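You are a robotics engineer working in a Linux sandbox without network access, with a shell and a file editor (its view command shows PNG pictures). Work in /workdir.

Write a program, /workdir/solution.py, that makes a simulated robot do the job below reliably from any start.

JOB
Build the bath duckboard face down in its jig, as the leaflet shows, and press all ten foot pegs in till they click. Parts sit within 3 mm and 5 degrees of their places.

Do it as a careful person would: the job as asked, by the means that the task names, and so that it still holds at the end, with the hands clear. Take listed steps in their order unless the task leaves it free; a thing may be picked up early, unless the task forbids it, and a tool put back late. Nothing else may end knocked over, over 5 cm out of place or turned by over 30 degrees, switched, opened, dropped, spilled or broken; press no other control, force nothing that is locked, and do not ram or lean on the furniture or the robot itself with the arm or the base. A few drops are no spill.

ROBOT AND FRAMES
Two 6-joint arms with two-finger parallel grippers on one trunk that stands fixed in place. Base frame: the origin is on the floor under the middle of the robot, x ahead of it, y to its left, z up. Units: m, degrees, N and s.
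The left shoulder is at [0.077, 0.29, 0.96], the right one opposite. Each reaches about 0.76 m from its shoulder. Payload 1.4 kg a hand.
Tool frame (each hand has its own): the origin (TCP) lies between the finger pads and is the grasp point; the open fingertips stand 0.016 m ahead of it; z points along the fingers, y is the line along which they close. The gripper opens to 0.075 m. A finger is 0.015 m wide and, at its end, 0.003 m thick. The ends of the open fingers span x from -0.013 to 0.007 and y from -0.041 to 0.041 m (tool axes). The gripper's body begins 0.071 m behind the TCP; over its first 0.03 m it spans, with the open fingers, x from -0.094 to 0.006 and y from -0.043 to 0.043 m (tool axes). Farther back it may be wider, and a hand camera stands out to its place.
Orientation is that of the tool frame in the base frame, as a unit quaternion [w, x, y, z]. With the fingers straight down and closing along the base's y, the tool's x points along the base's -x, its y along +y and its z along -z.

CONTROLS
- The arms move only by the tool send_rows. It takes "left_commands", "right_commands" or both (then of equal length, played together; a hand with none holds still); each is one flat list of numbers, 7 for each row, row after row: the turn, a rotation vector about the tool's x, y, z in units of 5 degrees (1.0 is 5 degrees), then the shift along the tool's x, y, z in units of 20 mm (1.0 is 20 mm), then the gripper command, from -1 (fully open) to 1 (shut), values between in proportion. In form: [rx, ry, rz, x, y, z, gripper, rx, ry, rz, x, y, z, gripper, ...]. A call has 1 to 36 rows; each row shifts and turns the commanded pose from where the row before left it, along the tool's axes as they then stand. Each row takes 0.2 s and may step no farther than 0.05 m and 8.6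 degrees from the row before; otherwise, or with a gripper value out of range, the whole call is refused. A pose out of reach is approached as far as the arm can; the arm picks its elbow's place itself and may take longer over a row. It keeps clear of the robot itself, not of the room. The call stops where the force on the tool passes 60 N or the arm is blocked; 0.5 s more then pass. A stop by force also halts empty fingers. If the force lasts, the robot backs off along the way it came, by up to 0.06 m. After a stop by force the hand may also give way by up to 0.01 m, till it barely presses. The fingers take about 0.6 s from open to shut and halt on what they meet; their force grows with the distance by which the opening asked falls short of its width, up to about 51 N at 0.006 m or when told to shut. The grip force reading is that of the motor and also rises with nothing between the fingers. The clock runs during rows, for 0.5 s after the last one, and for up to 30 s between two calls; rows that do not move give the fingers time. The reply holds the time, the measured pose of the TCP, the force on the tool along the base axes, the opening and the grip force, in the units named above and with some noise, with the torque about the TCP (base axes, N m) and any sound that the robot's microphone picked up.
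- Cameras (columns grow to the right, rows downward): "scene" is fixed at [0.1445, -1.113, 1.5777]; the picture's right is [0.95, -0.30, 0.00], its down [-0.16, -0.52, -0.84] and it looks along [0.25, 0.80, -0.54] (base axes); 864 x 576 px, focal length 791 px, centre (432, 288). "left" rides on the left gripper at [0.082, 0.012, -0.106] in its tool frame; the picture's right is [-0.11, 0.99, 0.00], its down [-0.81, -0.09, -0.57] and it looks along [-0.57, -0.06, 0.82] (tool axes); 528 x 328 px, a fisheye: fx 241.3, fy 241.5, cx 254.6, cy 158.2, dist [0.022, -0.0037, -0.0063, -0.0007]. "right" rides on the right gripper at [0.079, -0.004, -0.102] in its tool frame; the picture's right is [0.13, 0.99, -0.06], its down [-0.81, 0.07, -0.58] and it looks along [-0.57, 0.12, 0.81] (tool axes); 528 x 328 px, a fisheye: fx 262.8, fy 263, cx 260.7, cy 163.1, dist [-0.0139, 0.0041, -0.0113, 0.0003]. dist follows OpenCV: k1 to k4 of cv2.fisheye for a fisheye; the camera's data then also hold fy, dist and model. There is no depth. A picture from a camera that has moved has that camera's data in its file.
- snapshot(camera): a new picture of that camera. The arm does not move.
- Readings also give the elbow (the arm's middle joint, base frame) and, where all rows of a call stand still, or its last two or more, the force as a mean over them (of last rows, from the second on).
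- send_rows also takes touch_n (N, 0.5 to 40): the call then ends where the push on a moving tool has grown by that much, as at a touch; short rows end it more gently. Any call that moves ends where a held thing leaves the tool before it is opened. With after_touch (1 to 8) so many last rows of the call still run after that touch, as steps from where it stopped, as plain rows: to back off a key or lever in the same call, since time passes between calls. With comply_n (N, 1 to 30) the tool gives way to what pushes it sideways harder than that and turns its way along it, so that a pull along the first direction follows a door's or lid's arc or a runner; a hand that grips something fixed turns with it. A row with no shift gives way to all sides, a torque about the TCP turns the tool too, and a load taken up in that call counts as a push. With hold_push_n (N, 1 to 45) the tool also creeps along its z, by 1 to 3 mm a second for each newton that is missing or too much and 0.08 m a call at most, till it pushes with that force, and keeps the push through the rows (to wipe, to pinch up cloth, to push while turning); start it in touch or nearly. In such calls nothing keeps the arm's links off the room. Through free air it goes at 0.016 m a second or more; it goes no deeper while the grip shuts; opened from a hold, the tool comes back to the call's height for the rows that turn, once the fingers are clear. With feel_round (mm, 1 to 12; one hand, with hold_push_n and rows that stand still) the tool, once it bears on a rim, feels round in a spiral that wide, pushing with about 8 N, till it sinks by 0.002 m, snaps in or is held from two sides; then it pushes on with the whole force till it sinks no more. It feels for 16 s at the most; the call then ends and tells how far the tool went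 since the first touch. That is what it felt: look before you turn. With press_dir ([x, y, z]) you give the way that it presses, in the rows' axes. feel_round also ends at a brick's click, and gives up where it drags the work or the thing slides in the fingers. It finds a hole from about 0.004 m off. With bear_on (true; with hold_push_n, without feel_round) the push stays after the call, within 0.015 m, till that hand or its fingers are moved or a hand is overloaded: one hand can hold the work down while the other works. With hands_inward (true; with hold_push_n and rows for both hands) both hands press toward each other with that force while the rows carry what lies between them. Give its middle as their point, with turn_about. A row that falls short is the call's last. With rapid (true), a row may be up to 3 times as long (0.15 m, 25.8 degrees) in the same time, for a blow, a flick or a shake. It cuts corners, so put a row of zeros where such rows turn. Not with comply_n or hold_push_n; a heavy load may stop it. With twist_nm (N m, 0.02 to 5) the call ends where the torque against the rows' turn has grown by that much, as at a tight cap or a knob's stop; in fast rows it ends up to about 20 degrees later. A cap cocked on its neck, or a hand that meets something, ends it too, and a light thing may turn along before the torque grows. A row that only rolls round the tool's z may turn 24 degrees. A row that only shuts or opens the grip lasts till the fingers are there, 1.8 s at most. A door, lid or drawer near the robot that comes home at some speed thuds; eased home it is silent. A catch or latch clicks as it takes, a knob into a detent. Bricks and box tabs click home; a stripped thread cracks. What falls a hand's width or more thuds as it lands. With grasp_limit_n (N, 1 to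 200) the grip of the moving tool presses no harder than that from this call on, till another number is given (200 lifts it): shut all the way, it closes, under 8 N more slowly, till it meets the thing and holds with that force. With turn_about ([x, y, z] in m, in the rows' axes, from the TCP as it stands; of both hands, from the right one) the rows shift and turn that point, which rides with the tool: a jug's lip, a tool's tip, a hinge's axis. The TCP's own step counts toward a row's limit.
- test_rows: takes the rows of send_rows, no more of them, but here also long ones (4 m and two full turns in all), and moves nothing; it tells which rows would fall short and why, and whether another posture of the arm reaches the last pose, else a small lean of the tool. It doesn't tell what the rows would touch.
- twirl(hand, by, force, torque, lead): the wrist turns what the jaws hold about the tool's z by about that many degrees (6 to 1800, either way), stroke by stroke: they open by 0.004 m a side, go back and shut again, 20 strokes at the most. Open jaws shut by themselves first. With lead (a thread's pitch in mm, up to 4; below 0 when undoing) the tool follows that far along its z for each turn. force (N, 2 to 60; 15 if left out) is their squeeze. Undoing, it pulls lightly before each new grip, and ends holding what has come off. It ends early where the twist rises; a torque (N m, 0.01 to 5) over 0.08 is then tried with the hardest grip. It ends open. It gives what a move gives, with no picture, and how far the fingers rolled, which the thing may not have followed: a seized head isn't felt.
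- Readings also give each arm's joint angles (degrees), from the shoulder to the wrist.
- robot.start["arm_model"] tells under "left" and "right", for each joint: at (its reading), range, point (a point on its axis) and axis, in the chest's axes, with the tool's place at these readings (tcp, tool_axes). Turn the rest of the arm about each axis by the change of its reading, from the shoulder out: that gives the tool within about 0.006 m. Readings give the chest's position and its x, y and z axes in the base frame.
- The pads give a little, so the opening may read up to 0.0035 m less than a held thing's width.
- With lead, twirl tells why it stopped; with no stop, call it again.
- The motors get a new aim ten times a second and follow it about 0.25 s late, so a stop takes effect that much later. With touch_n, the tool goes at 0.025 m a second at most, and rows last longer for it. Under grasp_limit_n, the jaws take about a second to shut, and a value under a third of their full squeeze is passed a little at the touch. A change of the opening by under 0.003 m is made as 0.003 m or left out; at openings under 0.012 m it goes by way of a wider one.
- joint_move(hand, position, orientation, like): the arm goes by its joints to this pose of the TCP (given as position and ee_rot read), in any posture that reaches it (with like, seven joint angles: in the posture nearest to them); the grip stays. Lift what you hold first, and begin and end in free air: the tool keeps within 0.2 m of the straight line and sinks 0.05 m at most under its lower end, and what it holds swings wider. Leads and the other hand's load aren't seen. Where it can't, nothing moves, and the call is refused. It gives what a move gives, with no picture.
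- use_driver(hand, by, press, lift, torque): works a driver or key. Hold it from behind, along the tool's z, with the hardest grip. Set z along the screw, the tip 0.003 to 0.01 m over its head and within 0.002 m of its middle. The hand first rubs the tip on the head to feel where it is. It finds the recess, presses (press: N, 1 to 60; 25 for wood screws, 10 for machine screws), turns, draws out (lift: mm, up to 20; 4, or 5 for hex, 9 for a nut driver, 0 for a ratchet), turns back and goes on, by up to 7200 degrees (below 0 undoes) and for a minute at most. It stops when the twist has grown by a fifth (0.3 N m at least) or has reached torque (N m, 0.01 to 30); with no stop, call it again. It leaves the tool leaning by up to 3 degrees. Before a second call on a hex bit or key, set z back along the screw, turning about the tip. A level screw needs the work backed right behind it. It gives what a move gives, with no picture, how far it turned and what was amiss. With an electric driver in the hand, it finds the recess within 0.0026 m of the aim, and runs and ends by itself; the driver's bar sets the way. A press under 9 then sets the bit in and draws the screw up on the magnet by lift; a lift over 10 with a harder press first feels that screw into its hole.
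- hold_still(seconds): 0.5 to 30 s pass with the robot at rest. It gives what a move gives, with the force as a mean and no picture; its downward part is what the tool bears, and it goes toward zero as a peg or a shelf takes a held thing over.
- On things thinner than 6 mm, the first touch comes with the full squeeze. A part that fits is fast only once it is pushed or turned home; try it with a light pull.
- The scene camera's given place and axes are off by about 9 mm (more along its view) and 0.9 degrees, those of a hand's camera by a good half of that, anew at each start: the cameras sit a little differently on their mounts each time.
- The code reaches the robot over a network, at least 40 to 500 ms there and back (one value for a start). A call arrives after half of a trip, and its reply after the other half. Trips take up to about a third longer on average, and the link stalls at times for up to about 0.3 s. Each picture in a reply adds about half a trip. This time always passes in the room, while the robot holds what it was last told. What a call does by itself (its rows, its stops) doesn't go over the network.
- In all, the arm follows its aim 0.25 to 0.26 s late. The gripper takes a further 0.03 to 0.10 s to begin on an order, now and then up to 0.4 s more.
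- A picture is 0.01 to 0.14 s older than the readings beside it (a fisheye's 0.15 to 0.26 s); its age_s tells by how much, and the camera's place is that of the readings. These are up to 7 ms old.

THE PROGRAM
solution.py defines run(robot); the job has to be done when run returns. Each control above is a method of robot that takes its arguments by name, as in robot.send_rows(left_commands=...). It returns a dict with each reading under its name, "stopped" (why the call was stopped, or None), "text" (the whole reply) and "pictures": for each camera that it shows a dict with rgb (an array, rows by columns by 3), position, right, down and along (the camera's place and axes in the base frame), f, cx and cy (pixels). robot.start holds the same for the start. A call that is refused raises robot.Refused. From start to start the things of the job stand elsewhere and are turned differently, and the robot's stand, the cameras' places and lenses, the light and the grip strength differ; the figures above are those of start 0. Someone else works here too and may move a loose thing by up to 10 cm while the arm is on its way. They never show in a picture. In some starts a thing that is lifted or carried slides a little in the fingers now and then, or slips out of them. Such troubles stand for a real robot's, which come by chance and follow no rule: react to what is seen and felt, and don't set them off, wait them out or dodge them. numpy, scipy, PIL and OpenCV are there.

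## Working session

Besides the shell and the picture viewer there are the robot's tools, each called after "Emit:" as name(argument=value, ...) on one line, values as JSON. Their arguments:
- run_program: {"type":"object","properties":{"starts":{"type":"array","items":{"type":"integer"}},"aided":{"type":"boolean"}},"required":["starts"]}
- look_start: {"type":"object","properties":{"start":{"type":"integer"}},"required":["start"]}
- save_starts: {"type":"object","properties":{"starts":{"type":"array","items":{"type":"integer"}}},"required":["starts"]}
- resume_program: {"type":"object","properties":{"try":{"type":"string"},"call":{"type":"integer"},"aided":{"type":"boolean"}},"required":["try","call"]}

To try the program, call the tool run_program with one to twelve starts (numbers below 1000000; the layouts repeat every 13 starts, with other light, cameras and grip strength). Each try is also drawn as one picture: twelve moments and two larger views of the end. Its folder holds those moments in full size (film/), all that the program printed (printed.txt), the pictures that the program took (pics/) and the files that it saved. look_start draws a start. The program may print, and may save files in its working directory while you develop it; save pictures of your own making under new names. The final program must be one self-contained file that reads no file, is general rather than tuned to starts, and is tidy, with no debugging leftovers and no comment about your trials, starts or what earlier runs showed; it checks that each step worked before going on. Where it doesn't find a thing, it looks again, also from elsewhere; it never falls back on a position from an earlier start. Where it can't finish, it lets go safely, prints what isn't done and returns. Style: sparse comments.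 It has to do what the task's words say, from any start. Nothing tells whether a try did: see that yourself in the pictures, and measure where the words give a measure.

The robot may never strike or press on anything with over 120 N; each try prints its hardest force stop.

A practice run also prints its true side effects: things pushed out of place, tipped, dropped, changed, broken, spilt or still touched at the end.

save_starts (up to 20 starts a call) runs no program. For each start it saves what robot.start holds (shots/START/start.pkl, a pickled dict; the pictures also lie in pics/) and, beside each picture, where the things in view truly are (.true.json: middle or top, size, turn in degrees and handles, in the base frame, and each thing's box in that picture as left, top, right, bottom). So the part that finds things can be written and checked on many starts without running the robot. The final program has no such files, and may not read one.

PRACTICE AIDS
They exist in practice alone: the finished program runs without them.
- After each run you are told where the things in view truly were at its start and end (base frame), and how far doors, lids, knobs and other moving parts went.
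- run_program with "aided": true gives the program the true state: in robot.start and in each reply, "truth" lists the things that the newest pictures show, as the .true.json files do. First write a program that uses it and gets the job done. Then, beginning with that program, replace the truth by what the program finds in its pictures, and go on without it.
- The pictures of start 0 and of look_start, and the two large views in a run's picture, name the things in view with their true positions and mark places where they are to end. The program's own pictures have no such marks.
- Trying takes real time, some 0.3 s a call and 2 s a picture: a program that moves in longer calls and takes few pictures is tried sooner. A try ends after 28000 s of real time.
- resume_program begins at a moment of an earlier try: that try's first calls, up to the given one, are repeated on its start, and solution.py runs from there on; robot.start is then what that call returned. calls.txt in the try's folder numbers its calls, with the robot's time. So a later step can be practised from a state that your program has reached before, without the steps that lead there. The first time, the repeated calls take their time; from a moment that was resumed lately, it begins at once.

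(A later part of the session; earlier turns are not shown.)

```bash
cd /workdir && cat src/pegs.py
```

```text
Hop = collections.namedtuple("Hop", "peg arm grasp opening goal")
ANGLES, HOLDS = 72, 74
TILTS = np.arange(-35, 61, 5) * DEG
LEANS = np.arange(-24, 25, 8) * DEG
Pinch = collections.namedtuple("Pinch", "along low opening lengthwise drawback")
PINCHES = [Pinch(0.0, 0.0, 0.032, False, 0.0),  # round the head
           Pinch(0.011, 0.001, 0.046, True, 2.0),  # from head to tip
           Pinch(0.015, 0.003, 0.020, False, 1.5),  # round the shank
           Pinch(0.0, 0.012, 0.026, True, 2.0)]  # by the head's faces, above the shank
PINCHED = [1, 6, 0.1, 2, 0.5, 2]
GRIP_DEPTH = 0.002  # how far the fingertips reach past the middle of a head that is to be pressed


def level_frame(T):
    """A level frame at a peg's head that turns with a lying peg."""
    return pose(about(2, 0 if stance(T) else np.arctan2(-T[1, 2], -T[0, 2])), apply(T, HEAD))


def peg_grasps(T, scale, cramped):
    """Sets of tool poses round a peg, each with its opening, its costs and the holds that result.

    A hold is the peg's angle in the fingers in steps of 5 degrees; in the last two they close along it.
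    """
    frame, tip, way = level_frame(T), -T[:3, 2], stance(T)
    cramped = cramped and not way
    for along, low, opening, lengthwise, drawback in PINCHES[:1 if way else 4 if cramped else 2]:
        yaw, tilt, lean, aside = choices(np.arange(0, 360, 10 if way else 15 if cramped else 90) * DEG, TILTS,
                                         [0] if way else LEANS, [0, -0.004, 0.004] if cramped else [0])
        R = frame[:3, :3] @ tool_axes(yaw, tilt, lean)
        local = tip @ R
        skew = np.abs(np.arcsin(np.minimum(np.abs(local[:, 1]), 1)) / DEG - 90 * lengthwise)
        angle = np.arctan2(local[:, 0], local[:, 2]) / DEG
        ahead = (np.abs(angle) < 63) & (not lengthwise)
        keep = (skew < 40) & (~ahead | ((skew < 10) & (along == 0)))
        back = np.where(ahead & (way == 0), GRIP_DEPTH - (local @ (fingertips(0) - PADS).T).max(1), along)
        middle = frame[:3, 3] + np.outer(back, tip) + np.outer(aside, frame[:3, 1])
        poses = tips_at(R, middle, frame[2, 3] + (-GRIP_DEPTH if way else low - scale * HEAD_R), opening)
        costs = (drawback + (lean / (12 * DEG)) ** 2 + (skew / 20) ** 2 + 50 * np.abs(aside) + 0.3 * (tilt / (30 * DEG) - 0.6) ** 2
                 + (np.maximum(tilt / DEG - (50 if way else 40), 0) / 6) ** 2)
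        holds = np.where(lengthwise, ANGLES + (local[:, 1] > 0), np.round(angle / 5).astype(int) % ANGLES)
        yield poses[keep], opening, costs[keep], holds[keep]


class Pegger(Builder):
    """Brings the pegs to their holes and presses them home."""

    def __init__(self, robot):
        super().__init__(robot)
        self.home, self.clicked, self.presses = {}, 0, collections.Counter()
        self.sweep = None

    @property
    def tip(self):
        return -PEG_L * self.scale * UP

    def sockets(self):
        return [(bar, hole * self.scale) for bar in self.all_of("batten") if self.in_jig(bar) for hole in BATTEN_HOLES]

    def mouth(self, index):
        bar, hole = self.sockets()[index]
        return apply(bar.T, hole)

    def open_sockets(self):
        return [k for k in range(len(self.sockets())) if k not in self.home]

    def socket_of(self, peg):
        """The number of the hole in which a peg stands, or None."""
        return next((k for k in self.open_sockets() if stance(peg.T) > 0 and norm((peg.place - self.mouth(k))[:2]) < 0.007
                     and apply(peg.T, self.tip)[2] < self.mouth(k)[2] - 0.003), None)

    def loose_pegs(self):
        return [peg for peg in self.all_of("peg") if peg not in self.home.values()]

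    def note_pegs(self, view, focus=np.inf):
        """Adds the pegs that a view shows; those near its focus count as seen well."""
        if not any(self.refit(view, block, [0.2, 0.2, 1.5, 3, 3, 0.5]) or len(trace(view, block.shape, block.T)[0]) < 40
                   for block in self.all_of("block")):
            self.note_block(view)
        shape, mouths = PegShape(self.scale), map(self.mouth, self.open_sockets())
        for found in find_pegs(view, shape, self.level, self.all_of("jig", "block", "slat", "batten"), mouths):
            if not any(same_peg(view, peg.T, found.T) for peg in self.all_of("peg")):
                peg = Thing("peg", shape, found.T)
                peg.doubt = 1.5 * inv(found.information)
                peg.sure = (stance(peg.T) > 0 and found.count >= 24) or norm((peg.place - focus)[:2]) < 0.04
                note("found peg", "ULD"[1 - stance(peg.T)], apply(peg.T, HEAD) * 1000, -peg.T[:3, 2], found.support, found.count)
                self.things.append(peg)

    def inspect(self, point, distance=0.17):
        """Looks closely at a spot and notes anew what lies there."""
        point = np.minimum(point, [1, 1, self.level + 0.03])
        self.forget([peg for peg in self.loose_pegs() if norm((peg.place - point)[:2]) < 0.03])
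        self.note_pegs(self.look_at(self.nearest(point), point, distance), point)

    def views_of(self, kind):
        for x, y in ((0.04, 0), (0, -0.08), (0.11, 0), (0, 0.08), (-0.08, 0)):
            for point in [apply(thing.T, [x, y, 0]) for thing in self.all_of(kind)]:
                with contextlib.suppress(Failure):
                    yield self.look_at(self.nearest(point), point, 0.25 if kind == "block" else 0.2)

    def survey_pegs(self):
        """Makes sure of the pegs that are known; while there is none, looks ever farther afield."""
        while not self.loose_pegs() or not all(peg.sure for peg in self.loose_pegs()):
            if self.loose_pegs():
                self.inspect(apply(next(peg for peg in self.loose_pegs() if not peg.sure).T, 2 * HEAD))
                continue
            self.sweep = self.sweep or itertools.chain(self.views_of("block"), self.overviews(), self.views_of("jig"),
                                                       self.views(), self.views_of("block"), self.views())
            if not (view := next(self.sweep, None)):
                return
            self.note_pegs(view)

    def peg_lay_bys(self):
        """Poses for a lying peg on the free table between the arms."""
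        spots = np.c_[(*choices([0.29, 0.26, 0.33], [-0.08, 0.08, 0.0], [self.level - MAT + HEAD_R * self.scale]),)]
        fixed = [thing for thing in self.things if thing.kind != "peg"]
        room = np.minimum(clearance(shift(spots), np.zeros((1, 4)), fixed, 0), 0.069)
        return [lying(spot, yaw * DEG, self.scale) for spot in spots[np.argsort(-room, kind="stable")[:2]] for yaw in range(0, 360, 15)]

    def posture(self, arm, poses):
        q = arm.motors(poses)
        return strain(arm, poses) + 0.1 * q[..., 4] ** 2 + 0.05 * q[..., 5] ** 2

    def grip_costs(self, arm, T, real):
        """For each hold, the cost of the best hand round a peg at this pose, and that hand's pose and opening."""
        table, best = np.full(HOLDS, np.inf), {}
        floor = min(apply(T, HEAD)[2] - HEAD_R, self.level) - 0.004
        skip = [] if real else self.loose_pegs()
        for poses, opening, costs, holds in peg_grasps(T, self.scale, real):
            costs = costs + self.posture(arm, poses) + real * self.reluctance(T, holds)
            able = np.flatnonzero(np.isfinite(costs))
            costs[able] += crowding(self.gap(poses[able], opening, skip, floor) + 0.0015, 0.0055) * 2
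            for k in able:
                if costs[k] < table[holds[k]]:
                    table[holds[k]], best[holds[k]] = costs[k], (inv(level_frame(T)) @ poses[k], opening)
        return table, best

    def next_hop(self):
        """Shares the pegs out among the holes; returns the first carry of the cheapest route, by way of lay-bys or not."""
        pegs, lay_bys, empty = self.loose_pegs(), self.peg_lay_bys(), self.open_sockets()
        stations = [peg.T for peg in pegs] + lay_bys + [shift(self.mouth(k) + HEAD_H * self.scale * UP) for k in empty]
        first, last = len(pegs), len(pegs) + len(lay_bys)
        grips = [[self.grip_costs(arm, T, k < first) for k, T in enumerate(stations)] for arm in self.arms]
        takes = np.array([[table for table, _ in row] for row in grips])

        def hop(source, costs, goal):
            side, hold = np.unravel_index(costs.argmin(), costs.shape)
            return Hop(pegs[source], self.arms[side], *grips[side][source][1][hold], goal)

        for source, peg in enumerate(pegs):
            if self.socket_of(peg) is not None and np.isfinite(takes[:, source].min()):
                return hop(source, takes[:, source], self.socket_of(peg))
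        puts = takes.copy()
        puts[:, first:last, :ANGLES] = np.min([np.roll(takes[:, first:last, :ANGLES], k, 2) + 0.2 * k * k for k in range(-4, 5)], 0)
        puts[:, :first] = takes[:, last:] = np.inf
        puts[:, last:] += [[30 * self.presses[k]] for k in empty]
        carries = takes[:, :, None] + puts[:, None] + 4
        hops = carries.min((0, 3))
        routes = csgraph.shortest_path(hops)
        totals = np.minimum(routes[:first, last:], 1000)
        # The arms press least hard at the far holes, so these come first, while the parts can still give.
        far = [100 * max(norm((self.mouth(k) - BASES[self.nearest(self.mouth(k)).side])[:2]), 0.55) for k in empty]
        source, socket = min(zip(*linear_sum_assignment(totals)), key=lambda pair: (totals - far)[pair])
        note("routes", [totals[pair] for pair in zip(*linear_sum_assignment(totals))])
        if totals[source, socket] == 1000:
            self.forget(pegs)
            raise Failure("no peg is within reach")
        target = (hops[source] + routes[:, last + socket]).argmin()
        return hop(source, carries[:, source, target], (lay_bys + empty)[target - first])

    def see_peg(self, view, peg):
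        """Makes sure of a peg's place, unless something stands in the way."""
        others = [thing for thing in self.all_of("jig", "block", "slat", "batten", "peg") if thing is not peg]
        if self.socket_of(peg) is not None:
            self.see_standing(view, peg, self.socket_of(peg))
        elif stance(peg.T) or len(trace(view, peg.shape, peg.T, others)[0]) > 0.7 * len(trace(view, peg.shape, peg.T)[0]) > 18:
            if not self.refit(view, peg, peg.doubt + covariance([2, 2, 0, 1.5, 1.5, 1.5]), 0.55):
                raise Failure("the peg is not where it was")

    def see_standing(self, view, peg, index):
        """Finds how far a peg sticks out of its hole."""
        self.refit(view, self.sockets()[index][0], [0.2, 0.1, 0.2, 0.5, 0.5, 0.3])
        peg.T = shift(self.mouth(index) + (HEAD_H + 0.005) * UP)
        if not self.refit(view, peg, [2, 2, 0.1, 0.7, 0.7, 5], 0.55):
            raise Failure("the peg is not in its hole")

    def take_peg(self, arm, peg, grasp, opening):
        def over(height):
            return shift(height * UP) @ level_frame(peg.T) @ grasp

        arm.opening = opening
        self.travel(arm, over(0.03))
        self.see_peg(self.look(arm), peg)
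        arm.settle(over(0.014 if stance(peg.T) > 0 else 0.02))
        arm.slide(over(0 if stance(peg.T) > 0 else -0.004))
        note("at grasp", six(inv(over(0)) @ arm.T) * U6, "dz", (arm.T - over(0))[2, 3] * 1000)
        if norm((arm.T - over(0))[:3, 3]) > 0.012:
            raise Failure("the hand did not get to the peg")
        arm.grip(0)
        note("closed", arm.width * 1000)
        if arm.width < 0.002:
            raise Failure("the fingers did not close on the peg")
        local = inv(arm.T) @ peg.T
        lengthwise = arm.width > 0.022 or 0.0058 < arm.width < 0.011
        axis = unit(local[:3, 2] * ([0, 1, 0] if lengthwise else [1, 0, 1]) + [1e-6, 0, 0])
        across = unit(np.cross([0, 1, 0], axis))
        R = np.c_[across, np.cross(axis, across), axis]
        pivot = self.tip / 2 if arm.width > 0.022 else HEAD
        arm.held, arm.hold = peg, pose(R, apply(local, pivot) * [1, 0, 1] - R @ pivot)
        note("hold", apply(arm.hold, HEAD) * 1000, np.arctan2(-arm.hold[0, 2], -arm.hold[2, 2]) / DEG)

    def put_axes(self, arm, T, pivot, leans, floor):
        """The best tool axes that bring the held peg to a pose, leant about a point of it if need be."""
        roll, lean = choices(np.arange(0, 360, 5) * DEG, np.array(leans) * DEG)
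        poses = T @ shift(pivot) @ pose(about(2, roll) @ about(1, lean), np.zeros(3)) @ shift(-pivot) @ inv(arm.hold)
        costs = self.posture(arm, poses) + (lean / (6 * DEG)) ** 2 + (poses[:, 2, 1] / 0.25) ** 2
        best, cost = cheapest(costs, lambda some: crowding(self.gap(poses[some], arm.width + 0.008, [arm.held], floor), 0.004))
        if best is None:
            raise Failure("the peg cannot be put there as it is held")
        note("put", cost, "tilt", -np.arcsin(poses[best, 2, 0]) / DEG, "lean", lean[best] / DEG, "q", arm.motors(poses[best]) / DEG)
        return poses[best]

    def lay_peg(self, arm, T):
        peg, floor = arm.held, self.level - MAT
        tool = self.put_axes(arm, T, HEAD, range(-90, 91, 5), floor - 0.008)
        lowest = min(apply(tool @ arm.hold, self.tip)[2], apply(tool, hand_balls(arm.width)[:, :3])[:, 2].min(), floor)
        tool = shift((floor - lowest) * UP) @ tool
        self.travel(arm, shift(0.02 * UP) @ tool)
        arm.slide(shift(-0.002 * UP) @ tool)
        peg.T, arm.held = arm.T @ arm.hold, None
        note("laid", (arm.T - tool)[:3, 3] * 1000, apply(peg.T, HEAD) * 1000, -peg.T[:3, 2])
        arm.grip(arm.width + 0.004)
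        arm.grip(arm.width + 0.006)
        arm.lift(0.03)
        self.inspect(apply(peg.T, 2 * HEAD))

    def insert(self, arm, index):
        """Sets the held peg's shank into a hole, trying where the hole most likely is after each miss."""
        peg, bar = arm.held, self.sockets()[index][0]

        def plan():
            home = shift(self.mouth(index) + (HEAD_H + 0.002) * UP)
            R = self.put_axes(arm, home, self.tip, range(-6, 7, 2), self.level)[:3, :3]
            return R, about(2, arm.motors(pose(R, self.mouth(index)))[0])

        def over(offset, height):
            return pose(R, self.mouth(index) + axes @ [*offset, height] - R @ apply(arm.hold, self.tip))

        def miss():
            return (apply(arm.T @ arm.hold, self.tip) - self.mouth(index)) @ axes

        for _ in self.till_jig_shows():
            R, axes = plan()
            self.travel(arm, over((0, 0), 0.03))
            self.refit(self.see_held(arm, PINCHED), bar, [0.2, 0.1, 0.2, 0.5, 0.5, 0.3])
        note("hold", apply(arm.hold, HEAD) * 1000, np.arctan2(-arm.hold[0, 2], -arm.hold[2, 2]) / DEG)
        R, axes = plan()
        spots = np.mgrid[-18:19, -8:9].transpose(1, 2, 0) * 0.0005
        chance, drift = 1 / (1 + ((spots / [0.003, 0.0013]) ** 2).sum(2)) ** 2, np.array([0.001, 0.0])
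        for attempt in range(14):
            aim = spots.reshape(-1, 2)[ndimage.gaussian_filter(chance, 2).argmax()]
            arm.settle(over(aim - drift, 0.007))
            if attempt % 4 == 0:
                self.refit(self.see_held(arm, [0.5, 1.5, 0.1, 0.5, 0.3, 0.5], PINCHED), bar, [0.1, 0.1, 0.1, 0.5, 0.5, 0.3])
                note("hold", apply(arm.hold, HEAD) * 1000, np.arctan2(-arm.hold[0, 2], -arm.hold[2, 2]) / DEG)
            above = miss()
            arm.slide(over(aim - drift, -0.008))
            landed = miss()
            note("try", aim * 1000, drift * 1000, "above", above * 1000, "landed", landed * 1000)
            if landed[2] < -0.0015:
                arm.bear(over(landed[:2], -0.006), [3, 5, 7, 7, 7], 1.2)
                note("deeper", miss() * 1000)
                if miss()[2] < -0.006:
                    return
            # A tip that misses skids outward, so the hole is nowhere along its track.
            track = np.linspace([min(landed[0], aim[0]), landed[1]], landed[:2], 6)
            chance *= 1 - 0.9 * np.exp(-(norm(spots[:, :, None] - track, axis=3).min(2) / 0.0015) ** 4)
            drift[1] += 0.6 * np.clip(landed[1] - aim[1], -0.003, 0.003)
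            arm.lift(0.007)
        raise Failure("the peg did not go into its hole")

    def press(self, arm, index):
        """Presses the held peg ever harder till it clicks, twisting it to and fro so that it does not bind."""
        peg, arm.held, before = arm.held, None, arm.clicks
        top = (arm.T @ arm.hold)[:3, 3]
        twist = about(2, 12 * DEG * np.sin(np.arange(1, 13) * np.pi / 6))
        poses = pose(twist, [*top[:2], self.mouth(index)[2] + HEAD_H + 0.002]) @ shift(-top) @ arm.T
        self.presses[index] += 1
        for force in (15, 19, 22, 24, 24, 27, 27, 31):
            arm.bear(poses, np.full(len(poses), force), 1.0)
            note("push", force, ((arm.T @ arm.hold)[:3, 3] - self.mouth(index) - HEAD_H * UP) @ about(2, arm.q[0]) * 1000, arm.reply[arm.side + "_force"] @ about(2, arm.q[0]), true("peg", top), arm.clicks - before)
            if arm.clicks > before:
                break
        arm.bear(poses[-1], force * np.array([1, 1, 0.55, 0.3, 0.1, 0.03]))
        peg.T = arm.T @ arm.hold
        note("eased", (peg.place - self.mouth(index) - HEAD_H * UP) * 1000)
        if arm.clicks == before and self.refit(self.look(arm), peg, [2, 10, 0.1, 3, 0.5, 5], 0.7) and self.socket_of(peg) is None:
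            arm.held, arm.hold = peg, inv(arm.T) @ peg.T
            raise Failure("the peg is not in its hole")
        peg.T = shift(self.mouth(index) + (HEAD_H + 0.005) * UP)
        arm.grip(0.03)
        arm.lift(0.025)

    def release_peg(self, arm, peg):
        """Lays down a peg that is still held, or else just draws the hand back."""
        peg.sure = False
        if arm.held:
            peg.T = arm.T @ arm.hold
        if arm.held and arm.width > 0.002:
            with contextlib.suppress(Failure):
                arm.lift(0.03)
                return self.lay_peg(arm, max(self.peg_lay_bys(), key=lambda T: T[0, 2] - norm(T[:3, 3] - BASES[arm.side])))
        with contextlib.suppress(Failure):
            self.let_go(arm, 0.012)

    def move_peg(self, peg, arm, grasp, opening, goal):
        note("HOP", "ULD"[1 - stance(peg.T)], peg.place * 1000, arm.side, "tilt", -np.arcsin(grasp[2, 0]) / DEG, "lean", np.arcsin(grasp[2, 1]) / DEG, "open", opening * 1000, goal if isinstance(goal, int) else "lay-by")
        source, before, standing = peg.place, arm.clicks, self.socket_of(peg) is not None
        try:
            self.take_peg(arm, peg, grasp, opening)
            if not standing:
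                arm.lift(0.036)
                if not isinstance(goal, int):
                    return self.lay_peg(arm, goal)
                self.insert(arm, goal)
            self.press(arm, goal)
        except Failure as trouble:
            note("FAILED", trouble, arm.width * 1000)
            self.snags.append(source)
            self.release_peg(arm, peg)
        if isinstance(goal, int) and (arm.clicks > before or self.presses[goal] > 4):
            self.home[goal], peg.T, self.sweep = peg, shift(self.mouth(goal) + HEAD_H * self.scale * UP), None
            self.clicked += arm.clicks > before
            checkpoint(self, f"peg{len(self.home)}")

    def press_all(self):
        for view in self.views_of("block"):
            self.note_pegs(view)
            if len(self.all_of("peg")) >= len(self.sockets()):
                break
        for _ in range(60):
            if not self.open_sockets():
                return
            self.seek_jig()
            with contextlib.suppress(Failure):
                self.survey_pegs()
                if not self.loose_pegs():
                    return
                self.move_peg(*self.next_hop())
```

```bash
cd /workdir && cat src/job.py src/main.py src/x21.py
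```

```text
Carry = collections.namedtuple("Carry", "cost grasp rest arm bar")
GRIPPED, SLIPPED = [1.5, 3, 1.5, 2, 2, 2], [4, 10, 2, 6, 1, 4]
LEAD = np.array([0.03, 0.03, 0.03, 0.005, 0.005, 0.005])


def bar_grasps(flip, tilt, along):
    return tips_at(tool_axes(flip, tilt), np.outer(along, [1, 0, 0]), -0.011, 0)


def flank(bar):
    """The frame of the face that a quarter turn toward the right way up brings to the top."""
    _, half, depth = bar.shape.boxes[0, 3:]
    return pose(about(0, -np.pi / 2), [0, half, -depth])


class Builder(Bench):
    """Lays the slats and battens."""

    def __init__(self, robot):
        super().__init__(robot)
        self.snags = []

    def seats(self, kind):
        s = self.scale
        if kind == "slat":
            return [self.jig.T @ shift(s * np.array([0, k * PITCH, SLAT[2]])) for k in range(-2, 3)]
        top = SLAT[2] + BATTEN[2] - NOTCH
        return [self.jig.T @ pose(about(2, np.pi / 2), s * np.array([k * SPAN, 0, top])) for k in (-1, 1)]

    def seated(self, kind):
        """The bar that lies in each seat, or None."""
        def sits(bar, seat):
            T = inv(seat) @ bar.T
            return not bar.face and norm(T[:2, 3]) < 0.003 and T[2, 3] + 0.1 * abs(T[2, 0]) < 0.0026 and abs(T[1, 0]) < 0.03
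        return [next((bar for bar in self.all_of(kind) if sits(bar, seat)), None) for seat in self.seats(kind)]

    def loose(self, kind):
        return [bar for bar in self.all_of(kind) if bar not in self.seated(kind)]

    def note_bars(self, view):
        for kind, found in find_bars(view, self.scale, self.level + np.array([0.013] if view.dist is None else [0.013, 0.035])):
            bar = Thing(kind, bar_shape(self.scale, kind), found.T)
            if view.dist is None and self.in_jig(bar):
                bar.T[:3, 3] = view.on_level(bar.place, self.seats(kind)[0][2, 3] + 0.006)
            if bar.place[0] < 0.72 and not any(same_bar(bar.T, other.T) for other in self.all_of("slat", "batten")):
                note("found", kind, bar.place * 1000, yaw_of(bar.T) / DEG, found.support)
                self.things.append(bar)

    def note_block(self, view):
        found = find_block(view.without(self.lumps_of("jig", "slat")), self.level, self.scale)
        note("block", found.support, found.count, found.T[:3, 3] * 1000, yaw_of(found.T) / DEG)
        if found.support > 0.68 and found.count > 32:
            T = pose(about(2, wrap(yaw_of(found.T), np.pi)), view.on_level(found.T[:3, 3], self.level + BLOCK[2] * self.scale))
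            self.forget(self.all_of("block"))
            self.things.append(Thing("block", drilled_shape(self.scale, BLOCK, []), T))

    def lacking(self, kind):
        return len(self.all_of(kind)) < len(self.seats(kind))

    def plain_bar(self, view, kind, least):
        """A missing bar that shows no holes in this view, or None."""
        if self.lacking(kind):
            found, face = find_plain_bar(view, kind, self.scale, self.level + 0.02, self.lumps_of(kind, "batten", "block"))
            note("plain", kind, face, found.support, found.T[:3, 3] * 1000, yaw_of(found.T) / DEG)
            if found.support > least and 0.2 < found.T[0, 3] < 0.72:
                return Thing(kind, bar_shape(self.scale, kind, face), found.T, face)
        return None

    def inspect_bar(self, bar):
        """Looks down on what seems to be a bar, and notes what is there."""
        self.forget([other for other in self.loose("slat") + self.loose("batten") if same_bar(bar.T, other.T)])
        with contextlib.suppress(Failure):
            view = self.look_at(self.nearest(bar.place), bar.place, 0.27, wrap(yaw_of(bar.T) + np.pi / 2, np.pi))
            self.note_bars(view)
            self.things += filter(None, [self.plain_bar(view, bar.kind, 0.72)])

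    def survey(self, kind):
        """Finds the loose bars anew, till one of this kind is among them."""
        self.forget(self.loose("slat") + self.loose("batten"))
        for number, view in enumerate(self.views()):
            self.note_bars(view)
            if not self.all_of("block"):
                self.note_block(view)
            if bar := self.plain_bar(view, kind, 0.55):
                self.inspect_bar(bar)
            if (not self.lacking(kind) or (number and self.loose(kind))) and (self.all_of("block") or number > 7):
                return
        if self.lacking(kind) and not self.loose(kind):
            raise Failure(f"no {kind} was found")

    def reluctance(self, T, keys):
        """Costs that grow with each failure at a place, and differ by key so that something else is tried."""
        snags = sum(norm(T[:3, 3] - spot) < 0.03 for spot in self.snags)
        return snags * (snags + 0.75 + 0.75 * np.sin(1000 * snags * keys))

    def plan_carry(self, arm, bar, start, seat, rolls):
        """The best way from a pose to a seat, with the tool in the bar's frame and the bar in the seat's."""
        _, half, height = bar.shape.boxes[0, 3:] * [1, 1, 2]
        flip, tilt, along, end, roll = choices([0, np.pi], np.arange(-25, 46, 5) * DEG, np.arange(-0.08, 0.081, 0.01),
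                                               [0, np.pi], np.array(rolls) * DEG)
        grasps = bar_grasps(flip, tilt, along)
        rests = spin(end) @ pose(about(0, roll), np.c_[
            0 * roll, -0.7 * height * np.sin(roll), half * np.abs(np.sin(roll)) + height * (np.cos(roll) - 1)])
        takes, puts = start @ grasps, seat @ rests @ grasps
        costs = (strain(arm, takes) + strain(arm, puts) + (np.abs(along) / 0.04 - 1.25 * bool(bar.face)) ** 2
                 + (tilt / (30 * DEG)) ** 2 + np.abs(roll) / (4 * DEG) + self.reluctance(start, flip + 50 * along))
        best, cost = cheapest(costs, lambda some: crowding(self.gap(takes[some], 2 * half + 0.006, [bar], self.level - MAT - 0.002))
                              + crowding(self.gap(puts[some], 2 * half + 0.003, [bar], self.level - MAT - 0.002)))
        return Carry(cost, grasps[best or 0], rests[best or 0], arm, bar)

    def best_carry(self, bar, start, seat, rolls=range(-24, 25, 4)):
        return min((self.plan_carry(arm, bar, start, seat, rolls) for arm in self.arms), key=lambda carry: carry.cost)

    def lay_bys(self, bar):
        """Poses for a bar on the free table between the arms."""
        spots = [pose(about(2, yaw * DEG), [x, y, self.level - MAT])
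                 for x, y, yaw in itertools.product((0.33, 0.28), (0.0, 0.1, -0.1), (90, 70, 110))]
        balls = np.c_[np.linspace(-0.12, 0.12, 13), np.zeros((13, 2)), np.full(13, 0.035)]
        others = [thing for thing in self.things if thing is not bar]
        return [shift(2 * bar.shape.boxes[0, 5] * UP) @ T for T in spots if clearance(T, balls, others, 0) > 0]

    def approach(self, arm, bar, grasp):
        """Stops above a bar and makes sure of its place, and of which face is up."""
        width = 2 * bar.shape.boxes[0, 4]
        arm.opening = max(np.arange(0.018, 0.005, -0.002) + width,
                          key=lambda opening: min(self.gap(bar.T @ grasp, opening, [bar], 0), (opening - width) / 2))
        self.travel(arm, shift(0.033 * UP) @ bar.T @ grasp)
        for _ in range(3):
            view = self.look(arm)
            if not (self.refit(view, bar, [3, 1.5, 2, 5, 5, 4], 0.8) or self.refit(view, bar, [8, 3, 3, 8, 8, 6], 0.55, 3000)):
                raise Failure("it is not where it was")
            if norm((bar.T @ grasp - arm.T)[:2, 3]) < 0.004 and norm(six(inv(arm.T) @ bar.T @ grasp)[:3]) < 3 * DEG:
                break
            arm.settle(shift(0.025 * UP) @ bar.T @ grasp)
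        self.see_face(view, bar)

    def see_face(self, view, bar):
        if bar.face != 1:
            bar.face = 2 * int(upside_down(view, bar.kind, bar.T, self.scale))
            bar.shape = bar_shape(self.scale, bar.kind, bar.face)

    def take_bar(self, arm, bar, grasp):
        arm.glide(bar.T @ shift(0.016 * UP) @ grasp, bar.T @ grasp)
        note("at grasp", six(inv(bar.T @ grasp) @ arm.T) * U6, "open", arm.opening * 1000)
        arm.grip(0)
        note("closed", arm.width * 1000, 2000 * bar.shape.boxes[0, 4])
        if not -0.006 < arm.width - 2 * bar.shape.boxes[0, 4] < 0.003:
            raise Failure("the fingers did not close on it")
        arm.held, arm.hold = bar, inv(arm.T) @ bar.T

    def plan_handover(self, giver, taker, gripped):
        """Where one hand is to hold a bar out, and the other's grasp on it."""
        back, balls = shift(-0.06 * UP), hand_balls(0.05)
        along = gripped[0, 3] - np.copysign([0.09, 0.11], gripped[0, 3])
        grasps = bar_grasps(*choices([0, np.pi], np.arange(-15, 31, 15) * DEG, along))
        apart = np.array([(norm(apply(grasp, balls[:, :3])[:, None] - apply(gripped, balls[:, :3]), axis=2)
                           - balls[:, 3] - balls[:, 3:]).min() for grasp in grasps])
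        k, yaw, roll, x, y = choices(np.flatnonzero(apart > 0.02), np.arange(0, 360, 15) * DEG, np.arange(-90, 91, 15) * DEG,
                                     [0.36, 0.42], [-0.08, 0, 0.08])
        shows = pose(about(2, yaw) @ about(0, roll), np.c_[x, y, 0 * x + self.level + 0.15])
        hands = [(arm, shows @ grasp @ step) for arm, grasp in ((giver, gripped), (taker, grasps[k])) for step in (np.eye(4), back)]
        costs = sum(strain(arm, poses, 0) + 0.15 * (arm.motors(poses)[:, 4:] ** 2).sum(1) for arm, poses in hands)
        best, cost = cheapest(costs + (4 * grasps[:, 2, 0] ** 2 + (grasps[:, 0, 3] / 0.07) ** 2 + crowding(apart, 0.07))[k],
                              lambda some: sum(crowding(self.gap(poses[some], OPEN) - 0.02, 0.02) for _, poses in hands))
        if best is None:
            raise Failure("it cannot be passed to the other hand")
        note("handover", cost, k[best], apart * 1000, np.array([yaw[best], roll[best]]) / DEG, x[best], y[best], *[arm.motors(poses[best]) / DEG for arm, poses in hands[::2]])
        return shows[best] @ gripped, grasps[k[best]]

    def turn_over(self, giver, bar):
        """Gives a bar that lay on a wrong face a quarter turn, by passing it to the other hand."""
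        taker = self.other(giver)
        self.see_held(giver, GRIPPED, SLIPPED)
        offer, grasp = self.plan_handover(giver, taker, inv(giver.hold @ flank(bar)))
        self.travel(giver, offer)
        turned = Thing(bar.kind, bar_shape(self.scale, bar.kind, bar.face - 1), giver.T @ giver.hold @ flank(bar), bar.face - 1)
        self.things[self.things.index(bar)], taker.opening = turned, 0.055
        try:
            self.travel(taker, turned.T @ shift(0.05 * UP) @ grasp)
            self.refit(self.look(taker), turned, [3, 3, 3, 4, 4, 4], 0.5)
            self.take_bar(taker, turned, grasp)
        finally:
            spare = giver if taker.held else taker
            spare.held = None
            spare.grip(0.05)
            spare.glide(spare.T @ shift(-0.06 * UP), pace=0.01, fade=False)
        self.lay_aside(taker)

    def lay_aside(self, arm):
        spots = [T @ spin(end) for T in self.lay_bys(arm.held) for end in (0, np.pi)]
        if not spots:
            raise Failure("there is no room to lay it down")
        self.set_down(arm, min(spots, key=lambda T: strain(arm, T @ inv(arm.hold))))

    def set_down(self, arm, T):
        self.travel(arm, shift(0.035 * UP) @ T @ inv(arm.hold))
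        arm.glide(shift(-0.002 * UP) @ T @ inv(arm.hold))
        arm.held.T, arm.held = T, None
        arm.grip(arm.width + 0.008)
        arm.glide(arm.T @ shift(-0.025 * UP), fade=False)
        self.let_go(arm, 0)

    def seat_bar(self, arm, bar, index, rest):
        def goal(height):
            return shift(height * UP) @ self.seats(bar.kind)[index] @ rest

        def miss():
            self.belief.loosen_jig(0.0003)
            self.see_held(arm, [0.3, 1, 0.3, 1, 0.5, 1], SLIPPED)
            note("miss", six(inv(goal(0)) @ bar.T) * U6)
            return six(inv(goal(0)) @ bar.T)

        def line_up():
            for _ in range(3):
                arm.settle(goal(0.011) @ inv(arm.hold))
                if 0.1 * abs(miss()[2]) + norm((bar.T - goal(0))[:2, 3]) < 0.002:
                    return

        def sinks_in():
            # A command far below a bar that is held up would shove it outward, so the command keeps near it.
            lead, height = np.zeros(6), -0.002
            for push in (0, 1.5, 1.5, 1.5, 2.5):
                arm.glide(goal(height - 0.003) @ nudge(lead) @ inv(arm.hold), pace=0.002, push=push)
                error, height = miss(), (bar.T - goal(0))[2, 3]
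                if height + max(0.1 * abs(error[1]), 0.0012) < 0.0035:
                    return True
                lead = np.clip(0.6 * lead - error * [0, 0.7, 1.3, 1.3, 1.3, 0], -LEAD, LEAD)
            return False

        for _ in self.till_jig_shows():
            self.travel(arm, goal(0.03) @ inv(arm.hold))
            self.see_held(arm, GRIPPED, SLIPPED)
        for _ in range(3):
            line_up()
            if sinks_in():
                break
        self.let_go(arm)
        view, left = self.look(arm), bar.T
        bar.T = self.seats(bar.kind)[index] @ spin(yaw_of(rest))
        if not self.refit(view, bar, [1.5, 1, 1, 2, 2, 2]):
            bar.T = left
            raise Failure("it does not lie in its seat")
        note("LEFT", six(inv(self.seats(bar.kind)[index]) @ bar.T @ pose(about(2, yaw_of(rest)), np.zeros(3))) * U6)

    def recover(self, arm):
        """Puts down what the hand still holds, if need be right where it is, and draws the hand back."""
        if arm.held and arm.width > 0.003:
            with contextlib.suppress(Failure):
                arm.rise(0.03)
                return self.lay_aside(arm)
        with contextlib.suppress(Failure):
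            if arm.held and arm.width > 0.003:
                arm.rise(min(self.level - np.concatenate(Thing("load", arm.held.shape, arm.T @ arm.hold).lumps())[:, 2].min(), 0))
        with contextlib.suppress(Failure):
            self.let_go(arm, 0.012)

    def next_carry(self, kind):
        """The carry to do next, and its seat's number or else the pose of a lay-by."""
        seats, bars = self.seats(kind), self.loose(kind)
        empty = [k for k, bar in enumerate(self.seated(kind)) if not bar]
        index = max(empty, key=lambda k: seats[k][0, 3])
        astray = [bar for bar in bars if self.in_jig(bar)]
        if astray:
            bars = [max(astray, key=lambda bar: bar.place[2])]
            index = min(empty, key=lambda k: norm(seats[k][:3, 3] - bars[0].place))
        options = [(self.best_carry(bar, bar.T, bar.T, [0]) if bar.face else self.best_carry(bar, bar.T, seats[index]), 0, index)
                   for bar in bars]
        if min(carry.cost for carry, _, _ in options) > 4:
            options += [(self.best_carry(bar, bar.T, T, [0]), 3 + self.best_carry(bar, T, seats[index]).cost, T)
                        for bar in bars for T in self.lay_bys(bar)[:3]]
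        carry, onward, goal = min(options, key=lambda option: option[0].cost + option[1])
        note("plan", kind, index, carry.arm.side, carry.cost, onward, "tilt", -np.arcsin(carry.grasp[2, 0]) / DEG, "along", carry.grasp[0, 3], "roll", np.arccos(carry.rest[2, 2]) / DEG, "face", carry.bar.face)
        if not np.isfinite(carry.cost + onward):
            raise Failure(f"no {kind} is within reach")
        return carry, goal

    def move_bar(self, carry, goal):
        _, grasp, rest, arm, bar = carry
        source, face = bar.place, bar.face
        try:
            self.approach(arm, bar, grasp)
            if bar.face != face or bar in self.seated(bar.kind):
                return
            self.take_bar(arm, bar, grasp)
            arm.rise(0.035)
            if bar.face:
                self.turn_over(arm, bar)
            elif isinstance(goal, int):
                self.seat_bar(arm, bar, goal, rest)
            else:
                self.set_down(arm, goal @ rest)
        except Failure as trouble:
            note("FAILED", trouble, arm.width * 1000)
            self.snags.append(source)
            self.recover(self.other(arm) if self.other(arm).held else arm)
            raise

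    def all_seated(self, kind):
        """Looks over the whole jig to make sure that every seat is still filled."""
        view = self.look_at(min(self.arms, key=lambda arm: norm(arm.T[:3, 3] - self.jig.place)), self.jig.place, 0.22)
        for bar in self.seated(kind):
            if not self.refit(view, bar, [0.3, 0.2, 0.5, 1.5, 1.5, 0.3], 0.5):
                self.forget([bar])
            self.see_face(view, bar)
        return all(self.seated(kind))

    def lay_all(self, kind):
        for _ in range(10 + 3 * len(self.seats(kind))):
            self.seek_jig()
            if not all(self.seated(kind)) and not self.loose(kind):
                self.survey(kind)
            try:
                if not all(self.seated(kind)):
                    self.move_bar(*self.next_carry(kind))
                elif self.all_seated(kind):
                    checkpoint(self, kind)
                    return
            except Failure:
                self.forget(self.loose(kind))
        raise Failure(f"not every {kind} is seated")


def run(robot):
    job = Pegger(robot)
    try:
        job.seek_jig()
        for arm in job.arms:
            job.calibrate(arm)
        job.lay_all("slat")
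        job.lay_all("batten")
        job.press_all()
    except (Failure, robot.Refused) as trouble:
        print("Stopped:", trouble)
    for arm in job.arms:
        with contextlib.suppress(Failure, robot.Refused):
            if arm.held:
                job.recover(arm)
            job.park(arm)
    missing = {kind: job.seated(kind).count(None) if job.jig else "all" for kind in ("slat", "batten")}
    missing["peg"] = 2 * len(BATTEN_HOLES) - job.clicked
    undone = [f"{count} {kind}(s)" for kind, count in missing.items() if count]
    print("Not in place: " + ", ".join(undone) if undone else "The duckboard is built, and all ten pegs have clicked.")


def run(robot):
    job = restore(robot, "/workdir/runs/039_start118/turned87.pkl")
    job.forget(job.loose("slat") + job.loose("batten"))
    job.lay_all("slat")
    job.lay_all("batten")
```

```bash
cd /workdir && cat src/world.py src/debug.py
```

```text
class Bench:
    """The two arms, what they know of the things on the table, and how they get about and look."""

    def __init__(self, robot):
        self.robot = robot
        self.belief = Belief(View(robot.start["pictures"]["scene"]).T)
        self.arms = [Arm(robot, side, self.belief) for side in BASES]
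        for arm in self.arms:
            self.belief.mounts[arm.side] = inv(arm.aim) @ View(robot.start["pictures"][arm.side]).T
        self.things = [solid([0.34, 0.86, 0.12], shift([0, 0, 0.81]))]
        self.jig, self.jig_lost = None, True

    @property
    def scale(self):
        return self.belief.scale

    @property
    def level(self):
        return self.belief.level

    def all_of(self, *kinds):
        return [thing for thing in self.things if thing.kind in kinds]

    def lumps_of(self, *kinds):
        return [lump for thing in self.all_of(*kinds) for lump in thing.lumps()]

    def forget(self, stale):
        self.things = [thing for thing in self.things if thing not in stale]

    def other(self, arm):
        return self.arms[arm is self.arms[0]]

    def nearest(self, point):
        return min(self.arms, key=lambda arm: norm(point - BASES[arm.side]))

    def gap(self, poses, width, skip=(), floor=None):
        things = [thing for thing in self.things if thing not in skip]
        return clearance(poses, hand_balls(width), things, self.level if floor is None else floor)

    def arch(self, arm, q):
        """A path to motor angles that clears the things."""
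        balls = hand_balls(arm.width)
        if arm.held:
            load = np.concatenate(Thing("load", arm.held.shape, arm.hold).lumps())
            balls = np.r_[balls, np.c_[load, np.zeros(len(load))]]
        things = [thing for thing in self.things if thing is not arm.held]
        things.append(solid([0.2, 0.11, 0.2], self.other(arm).T @ shift(-0.13 * UP)))
        best = None
        for rise, fold in ((0, 0), (4, 0), (8, 0), (14, 0), (14, 12), (22, 22), (35, 35), (25, 0)):
            detour = np.array([0, -rise, fold, 0, 0, 0]) * DEG
            count = int(norm((np.abs(q - arm.goal) + 2 * np.abs(detour)) * [2, 2, 1.5, 1, 1, 1]) / (7 * DEG)) + 3
            t = (1 - np.cos(np.linspace(0, np.pi, min(count, 33))))[:, None] / 2
            path = arm.goal + t * (q - arm.goal) + detour * np.abs(np.sin(np.pi * t)) ** 0.7
            gaps = clearance(np.array([self.belief.hand(arm.side, step) for step in path]), balls, things, self.level)
            short = (np.minimum(0.035, np.minimum(gaps[0] + 0.04 * t, gaps[-1] + 0.04 * (1 - t)))[:, 0] - gaps).max()
            if best is None or short < best[0]:
                best = short, path
            if short < 0.004:
                break
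        return best[1][1:]

    def swing(self, arm, q, fade=False):
        for _ in range(2):
            if arm.adrift:
                arm.resync()
            arm.follow(self.arch(arm, q), fade=fade)
            if np.abs(arm.q - q).max() < 4 * DEG:
                return
            note("ASTRAY", arm.side, q / DEG, (arm.q - q) / DEG, arm.bias / DEG)
            arm.adrift = True
        raise Failure("the arm does not get where it is sent")

    def rest(self, arm, turn=60):
        return np.array([turn if arm.side == "left" else -turn, 0, 95, 80, 0, 0]) * DEG

    def park(self, arm, turn=60):
        if np.abs(arm.q - self.rest(arm, turn)).max() > 5 * DEG:
            self.swing(arm, self.rest(arm, turn))

    def travel(self, arm, T):
        if not self.other(arm).held:
            self.park(self.other(arm))
        self.swing(arm, arm.motors(T), fade=True)
        arm.learn(0.55)

    def arm_lumps(self, side, q):
        T, ball = self.belief.hand(side, q), unit(np.r_[CORNERS, np.eye(3), -np.eye(3)])
        chain = [BASES[side] - 0.08 * UP, *joints_at(side, q), apply(T, [-0.04, 0, -0.07])]
        lumps = [np.r_[a + 0.055 * ball, b + 0.055 * ball] for a, b in zip(chain, chain[1:])]
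        return lumps + [np.r_[chain[-1] + 0.07 * ball, apply(T, hand_balls(OPEN)[:, :3]), apply(T, [0.08, 0, -0.12] + 0.03 * ball)]]

    def picture(self, name):
        return View(self.robot.snapshot(camera=name)["pictures"][name])

    def locate(self, view, arm=None, state=None, width=None, count=600):
        """Masks the robot in a view, and corrects the camera's pose by the jig where that shows."""
        name = arm.side if arm else "scene"
        state = state or (arm and (arm.q, arm.way))
        view.T = self.belief.camera(name, state)
        lumps = [lump for other in self.arms if other is not arm for lump in self.arm_lumps(other.side, other.q)]
        if arm:
            lumps += [apply(self.belief.hand(name, *state), lump) for lump in hand_lumps(width or arm.width)]
            if arm.held:
                arm.held.T = arm.T @ arm.hold
        view = view.without(lumps)
        view.on_jig = bool(self.jig) and self.sight_jig(view, name, state, count)
        view.T = self.belief.camera(name, state)
        keep(self, view)
        return view

    def sight_jig(self, view, name, state, count):
        """Learns from the jig's edges in a view; at a second try, allows for its having been pushed."""
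        least = 0.6
        for slack in (0, 0.006):
            belief = copy.deepcopy(self.belief)
            belief.loosen_jig(slack)
            H, doubt = belief.expect(name, state)
            found = search(view, self.jig.shape, self.jig.T, doubt, self.all_of("slat", "batten", "peg"), 3000 if slack else count)
            note("  jig" if not slack else "  slack", name, found.support, found.count, found.step * U6, (found.step @ inv(doubt) @ found.step))
            if found.support < least or found.count < 36:
                least = max(0.68, found.support + 0.15)
                self.jig_lost |= 0 < found.support < min(0.43, found.count / 55)
            elif slack or found.step @ inv(doubt) @ found.step < 16:
                self.belief.loosen_jig(slack)
                self.belief.update(H, doubt, found)
                self.follow_jig()
                self.jig_lost = False
                return True
        return False

    def follow_jig(self):
        before = self.jig.T
        riders = [thing for thing in self.all_of("slat", "batten", "peg") if self.in_jig(thing)]
        self.jig.T, self.jig.shape = self.belief.jig(), jig_shape(self.scale)
        for thing in riders:
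            thing.T = self.jig.T @ inv(before) @ thing.T

    def in_jig(self, thing):
        return (np.abs(apply(inv(self.jig.T), thing.place)) < [0.12, 0.11, 0.07]).all()

    def look(self, arm):
        return self.locate(self.picture(arm.side), arm)

    def viewpoint(self, arm, point, distance, yaw=None):
        """A tool pose from which the hand's camera looks down on a point, clear of the fingers."""
        turn, tilt, lean, squint = choices(np.arange(-180, 180, 10) * DEG, np.arange(-30, 41, 5) * DEG,
                                           np.arange(-40, 41, 10) * DEG, np.array([0, -25, 25] if distance < 0.2 else [0]) * DEG)
        R, ray = tool_axes(turn, tilt, lean), about(0, squint) @ about(1, -20 * DEG) @ UP
        ray = (R @ ray[..., None])[..., 0]
        for reach in distance + np.arange(0, 0.25, 0.03):
            poses = pose(R, point - R @ self.belief.mounts[arm.side][:3, 3] - reach * ray)
            costs = 3 * np.arccos(np.clip(-ray[:, 2], -1, 1)) ** 2 + 0.3 * (np.abs(lean) + np.abs(squint) + strain(arm, poses, 0))
            costs += 0.1 * np.abs(arm.motors(poses) - arm.q).max(1) if yaw is None else 0.6 * np.abs(wrap(turn - yaw))
            best, _ = cheapest(costs, lambda some: np.where(self.gap(poses[some], OPEN, floor=self.level + 0.04) > 0.02, 0, np.inf))
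            if best is not None:
                return poses[best]
        raise Failure("no place to look from")

    def look_at(self, arm, point, distance=0.24, yaw=None):
        self.travel(arm, self.viewpoint(arm, point, distance, yaw))
        return self.look(arm)

    def refit(self, view, thing, spread, least=0.6, count=300):
        """Corrects a thing's pose if it shows well enough; returns the fit's support, or else 0."""
        others = [other for other in self.all_of("jig", "block", "slat", "batten", "peg") if other is not thing]
        found = search(view, thing.shape, thing.T, spread, others, count)
        note("  refit", thing.kind, found.support, found.count, found.step * U6)
        if found.support <= least or found.count <= 15:
            return 0
        thing.T = found.T
        return found.support

    def see_held(self, arm, *spreads):
        """Corrects the held thing's place in the fingers; a wider spread counts only if it fits much better."""
        view, least = self.look(arm), 0.65
        if arm.width < 0.002:
            raise Failure("it is no longer in the hand")
        arm.held.T = arm.T @ arm.hold
        for spread in spreads:
            if least < 1:
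                least = max(least, self.refit(view, arm.held, spread, least) + 0.15)
        arm.hold = inv(arm.T) @ arm.held.T
        return view

    def let_go(self, arm, room=0.007):
        arm.held = None
        arm.grip(min(arm.width + room, OPEN))
        arm.rise(max(0.01, self.level + 0.08 - arm.T[2, 3]))

    def overviews(self):
        """Scene pictures, with the arms turned out of the way first one way and then others."""
        probe = View(self.robot.start["pictures"]["scene"])
        area = probe.project(np.mgrid[0.28:0.7:0.03, -0.5:0.65:0.03, self.level:self.level + 0.01].reshape(3, -1).T)
        turns, weight = (60, 40, 80, 100, 20, 0), np.ones(len(area))
        hidden = [np.array([sample(probe.without(self.arm_lumps(arm.side, self.rest(arm, turn))).usable, area) < 0.5
                            for turn in turns]) for arm in self.arms]
        for _ in range(2):
            picks = [(masks @ weight + 2 * np.arange(len(turns))).argmin() for masks in hidden]
            for arm, pick in zip(self.arms, picks):
                self.park(arm, turns[pick])
            weight += 20 * (hidden[0][picks[0]] | hidden[1][picks[1]])
            yield self.locate(self.picture("scene"))

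    def views(self):
        """Ever more pictures of the whole table: the scene camera's, then the hands'."""
        yield from self.overviews()
        for x, y in itertools.product((0.52, 0.36), (0.1, 0.3, 0.5, -0.1, -0.3, -0.45)):
            with contextlib.suppress(Failure):
                yield self.look_at(self.arms[y < 0], np.array([x, y, self.level]), 0.33)

    def seek_jig(self):
        """Finds the jig, at the start and whenever it has not been where it was expected."""
        views = self.views()
        while self.jig_lost:
            note("MOVED")
            view = next(views, None)
            if view is None:
                raise Failure("the jig was not found")
            if self.jig_lost and (found := find_jig(view, self.level, self.scale)).support > 0.38 and found.count > 100:
                if not self.jig:
                    self.jig = Thing("jig", None, found.T)
                    self.things.append(self.jig)
                self.belief.put_jig(pose(found.T[:3, :3], view.on_level(found.T[:3, 3], self.level + PLATE)))
                self.follow_jig()
                self.locate(self.picture("scene"))

    def till_jig_shows(self):
        """Has a move to the jig and a look at it repeated if the jig was no longer there."""
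        self.belief.loosen_jig(0.0003)
        yield
        if self.jig_lost:
            self.seek_jig()
            yield

    def find_mount(self, arm, shots):
        """Corrects the place of the hand's camera by the outline of the fingers."""
        for view, _, _ in shots:
            view.T = self.belief.mounts[arm.side]
        doubt = covariance([0.4, 0.4, 0.4, 5, 4, 5])
        guesses = [search(view, finger_shape(width), np.eye(4), doubt, count=3000).T for view, _, width in shots]
        T = max(guesses, key=lambda guess: sum(fit(view, finger_shape(width), guess, doubt / 100, reaches=(2,)).count
                                               for view, _, width in shots))
        fits = [fit(view, finger_shape(width), np.eye(4), doubt, reaches=(3, 2, 2), step=six(T)) for view, _, width in shots]
        step = np.linalg.solve(inv(doubt) + sum(found.information for found in fits),
                               sum((found.information + inv(doubt)) @ found.step for found in fits))
        note("mount", arm.side, step * U6, [found.support for found in fits])
        self.belief.mounts[arm.side] = inv(nudge(step)) @ self.belief.mounts[arm.side]

    def first_looks(self, arm):
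        """Looks at the jig from high up, with several openings of the fingers; returns how often it showed."""
        outward = np.arctan2(*(self.jig.place - BASES[arm.side])[1::-1])
        shots, seen = [], 0
        for opening, distance, turn in ((0.075, 0.30, 0), (0.048, 0.25, -70), (0.021, 0.22, 0), (0.036, 0.25, 70)):
            arm.opening = opening
            self.travel(arm, self.viewpoint(arm, self.jig.place, distance, outward + turn * DEG))
            shots.append((self.picture(arm.side), (arm.q, arm.way), arm.width))
        self.find_mount(arm, shots)
        for view, state, width in shots:
            self.belief.moved(arm.side, 30 * DEG)
            seen += self.locate(view, arm, state, width, 6000).on_jig
        return seen

    def calibrate(self, arm):
        """Learns the arm's errors from views of the jig, at last from those that tell most."""
        for _ in range(4):
            self.seek_jig()
            with contextlib.suppress(Failure):
                if self.first_looks(arm) > 2 and not self.jig_lost:
                    poses = self.far_poses(arm)
                    for _ in range(min(4, len(poses))):
                        gains = [np.linalg.det(self.belief.expect(arm.side, (arm.motors(T), 0))[1]) for T in poses]
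                        self.travel(arm, poses.pop(np.argmax(gains)))
                        self.look(arm)
                    if not self.jig_lost:
                        return
        raise Failure("the jig was not seen from the hand")

    def far_poses(self, arm):
        """Tool poses from all over the arm's range in which its camera has the jig in view."""
        view = View(self.robot.start["pictures"][arm.side])

        def shown(T):
            view.T = T @ self.belief.mounts[arm.side]
            return len(trace(view, self.jig.shape, self.jig.T)[0])

        x, y, yaw, tilt = choices(np.arange(-0.27, 0.01, 0.09), np.arange(-0.36, 0.25, 0.12), np.arange(0, 360, 30) * DEG,
                                  np.array([-35, 15, 55]) * DEG)
        poses = pose(tool_axes(yaw, tilt), self.jig.place + np.c_[x, y, 0 * x + 0.11])
        poses = poses[(strain(arm, poses) < 1) & (np.abs(arm.motors(poses)[:, 0]) < 55 * DEG)]
        return [T for T in poses[self.gap(poses, OPEN, floor=self.level + 0.04) > 0.02] if shown(T) > 150]


import json, pickle, time, traceback, os
U6 = np.array([1 / DEG] * 3 + [1e3] * 3)
KEPT, CALLS, PENDING = [], [0, 0], []
def fmt(x):
    if isinstance(x, (float, np.floating)): return f'{x:.2f}'
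    if isinstance(x, (np.ndarray, list, tuple)) and np.asarray(x).dtype.kind in 'fib': return '[' + ' '.join(f'{v:.1f}' if abs(v) >= 1 else f'{v:.2f}' for v in np.ravel(x)) + ']'
    return str(x)
NOTES = open('notes.txt', 'w') if 'runs' in os.getcwd() or not os.path.exists('dev.py') else None
def note(*a):
    print(f'c{CALLS[0]} t{CALLS[1]:.0f} p{len(KEPT) + len(PENDING) - 1}', *map(fmt, a), file=NOTES, flush=True)
TRUTH = []
def true(name, point):
    near = [np.array(t['centre']) for t in TRUTH if name in t['name']]
    return min(near, key=lambda c: norm(c - point)) * 1000 if near else ''
def flush():
    for bench, view in PENDING:
        v = copy.copy(view); v.rgb = np.uint8(v.rgb + .5); v.usable = np.packbits(v.usable > .5)
        KEPT.append((v, [(t.kind, t.T.copy()) for t in bench.things if t.kind != 'furniture'], bench.scale, bench.level, {a.side: (a.T, a.width) for a in bench.arms}))
    PENDING.clear()
def keep(bench, view):
    flush(); PENDING.append((bench, view))
class Spy:
    def __init__(s, robot): s.r = robot; s.start = robot.start; s.Refused = robot.Refused
    def __getattr__(s, name):
        def call(**kw):
            flush(); CALLS[0] += 1
            reply = getattr(s.r, name)(**kw)
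            CALLS[1] = reply.get('clock', CALLS[1]); TRUTH[:] = reply.get('truth') or []
            for line in reply.get('text', '').split('\n'):
                if name != 'snapshot' and not line.startswith(('clock', 'left_', 'right_', 'chest', 'left joints', 'right joints', 'stops so')): note('SAID', line)
            return reply
        return call
def checkpoint(bench, name):
    robot = bench.robot; bench.robot = None; sweep = bench.sweep; bench.sweep = None
    for a in bench.arms: a.robot = None
    pickle.dump(flat(bench), open(f'{name}.pkl', 'wb')); note('CHECKPOINT', name)
    bench.robot = robot; bench.sweep = sweep
    for a in bench.arms: a.robot = robot
def flat(x, seen=None):
    seen = {} if seen is None else seen
    if id(x) in seen: return seen[id(x)]
    if type(x).__name__ in globals() and hasattr(x, '__dict__'):
        d = seen[id(x)] = {'__class__': type(x).__name__}; d.update({k: flat(v, seen) for k, v in vars(x).items()}); return d
    if type(x) is dict: return {k: flat(v, seen) for k, v in x.items()}
    if isinstance(x, (list, tuple)): return [flat(v, seen) for v in x]
    return x
def unflat(x, seen=None):
    seen = {} if seen is None else seen
    if id(x) in seen: return seen[id(x)]
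    if isinstance(x, dict) and '__class__' in x:
        o = seen[id(x)] = object.__new__(globals()[x['__class__']]); vars(o).update({k: unflat(v, seen) for k, v in x.items() if k != '__class__'}); return o
    if type(x) is dict: return {k: unflat(v, seen) for k, v in x.items()}
    if isinstance(x, list): return [unflat(v, seen) for v in x]
    return x
def restore(robot, path):
    bench = unflat(pickle.load(open(path, 'rb'))); bench.robot = robot
    for a in bench.arms: a.robot = robot
    if robot: robot.start = {'pictures': {c: dict(json.load(open(os.path.dirname(path) + f'/pics/000_{c}.json')), rgb=cv2.imread(os.path.dirname(path) + f'/pics/000_{c}.png')[..., ::-1]) for c in ('scene', 'left', 'right')}}
    for k, v in dict(jig_lost=False, berths=[]).items(): vars(bench).setdefault(k, v)
    for a in bench.arms: vars(a).setdefault('clicks', 0)
    for t in bench.things: vars(t).setdefault('face', 0)
    return bench
def run(robot, inner=globals().get('run')):
    t0 = time.time(); c0 = time.process_time()
    try: inner(Spy(robot))
    except Exception: note(traceback.format_exc()); print(traceback.format_exc()[-500:])
    finally:
        flush(); pickle.dump(flat(KEPT), open('kept.pkl', 'wb')); note('real', time.time() - t0, 'cpu', time.process_time() - c0)
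```

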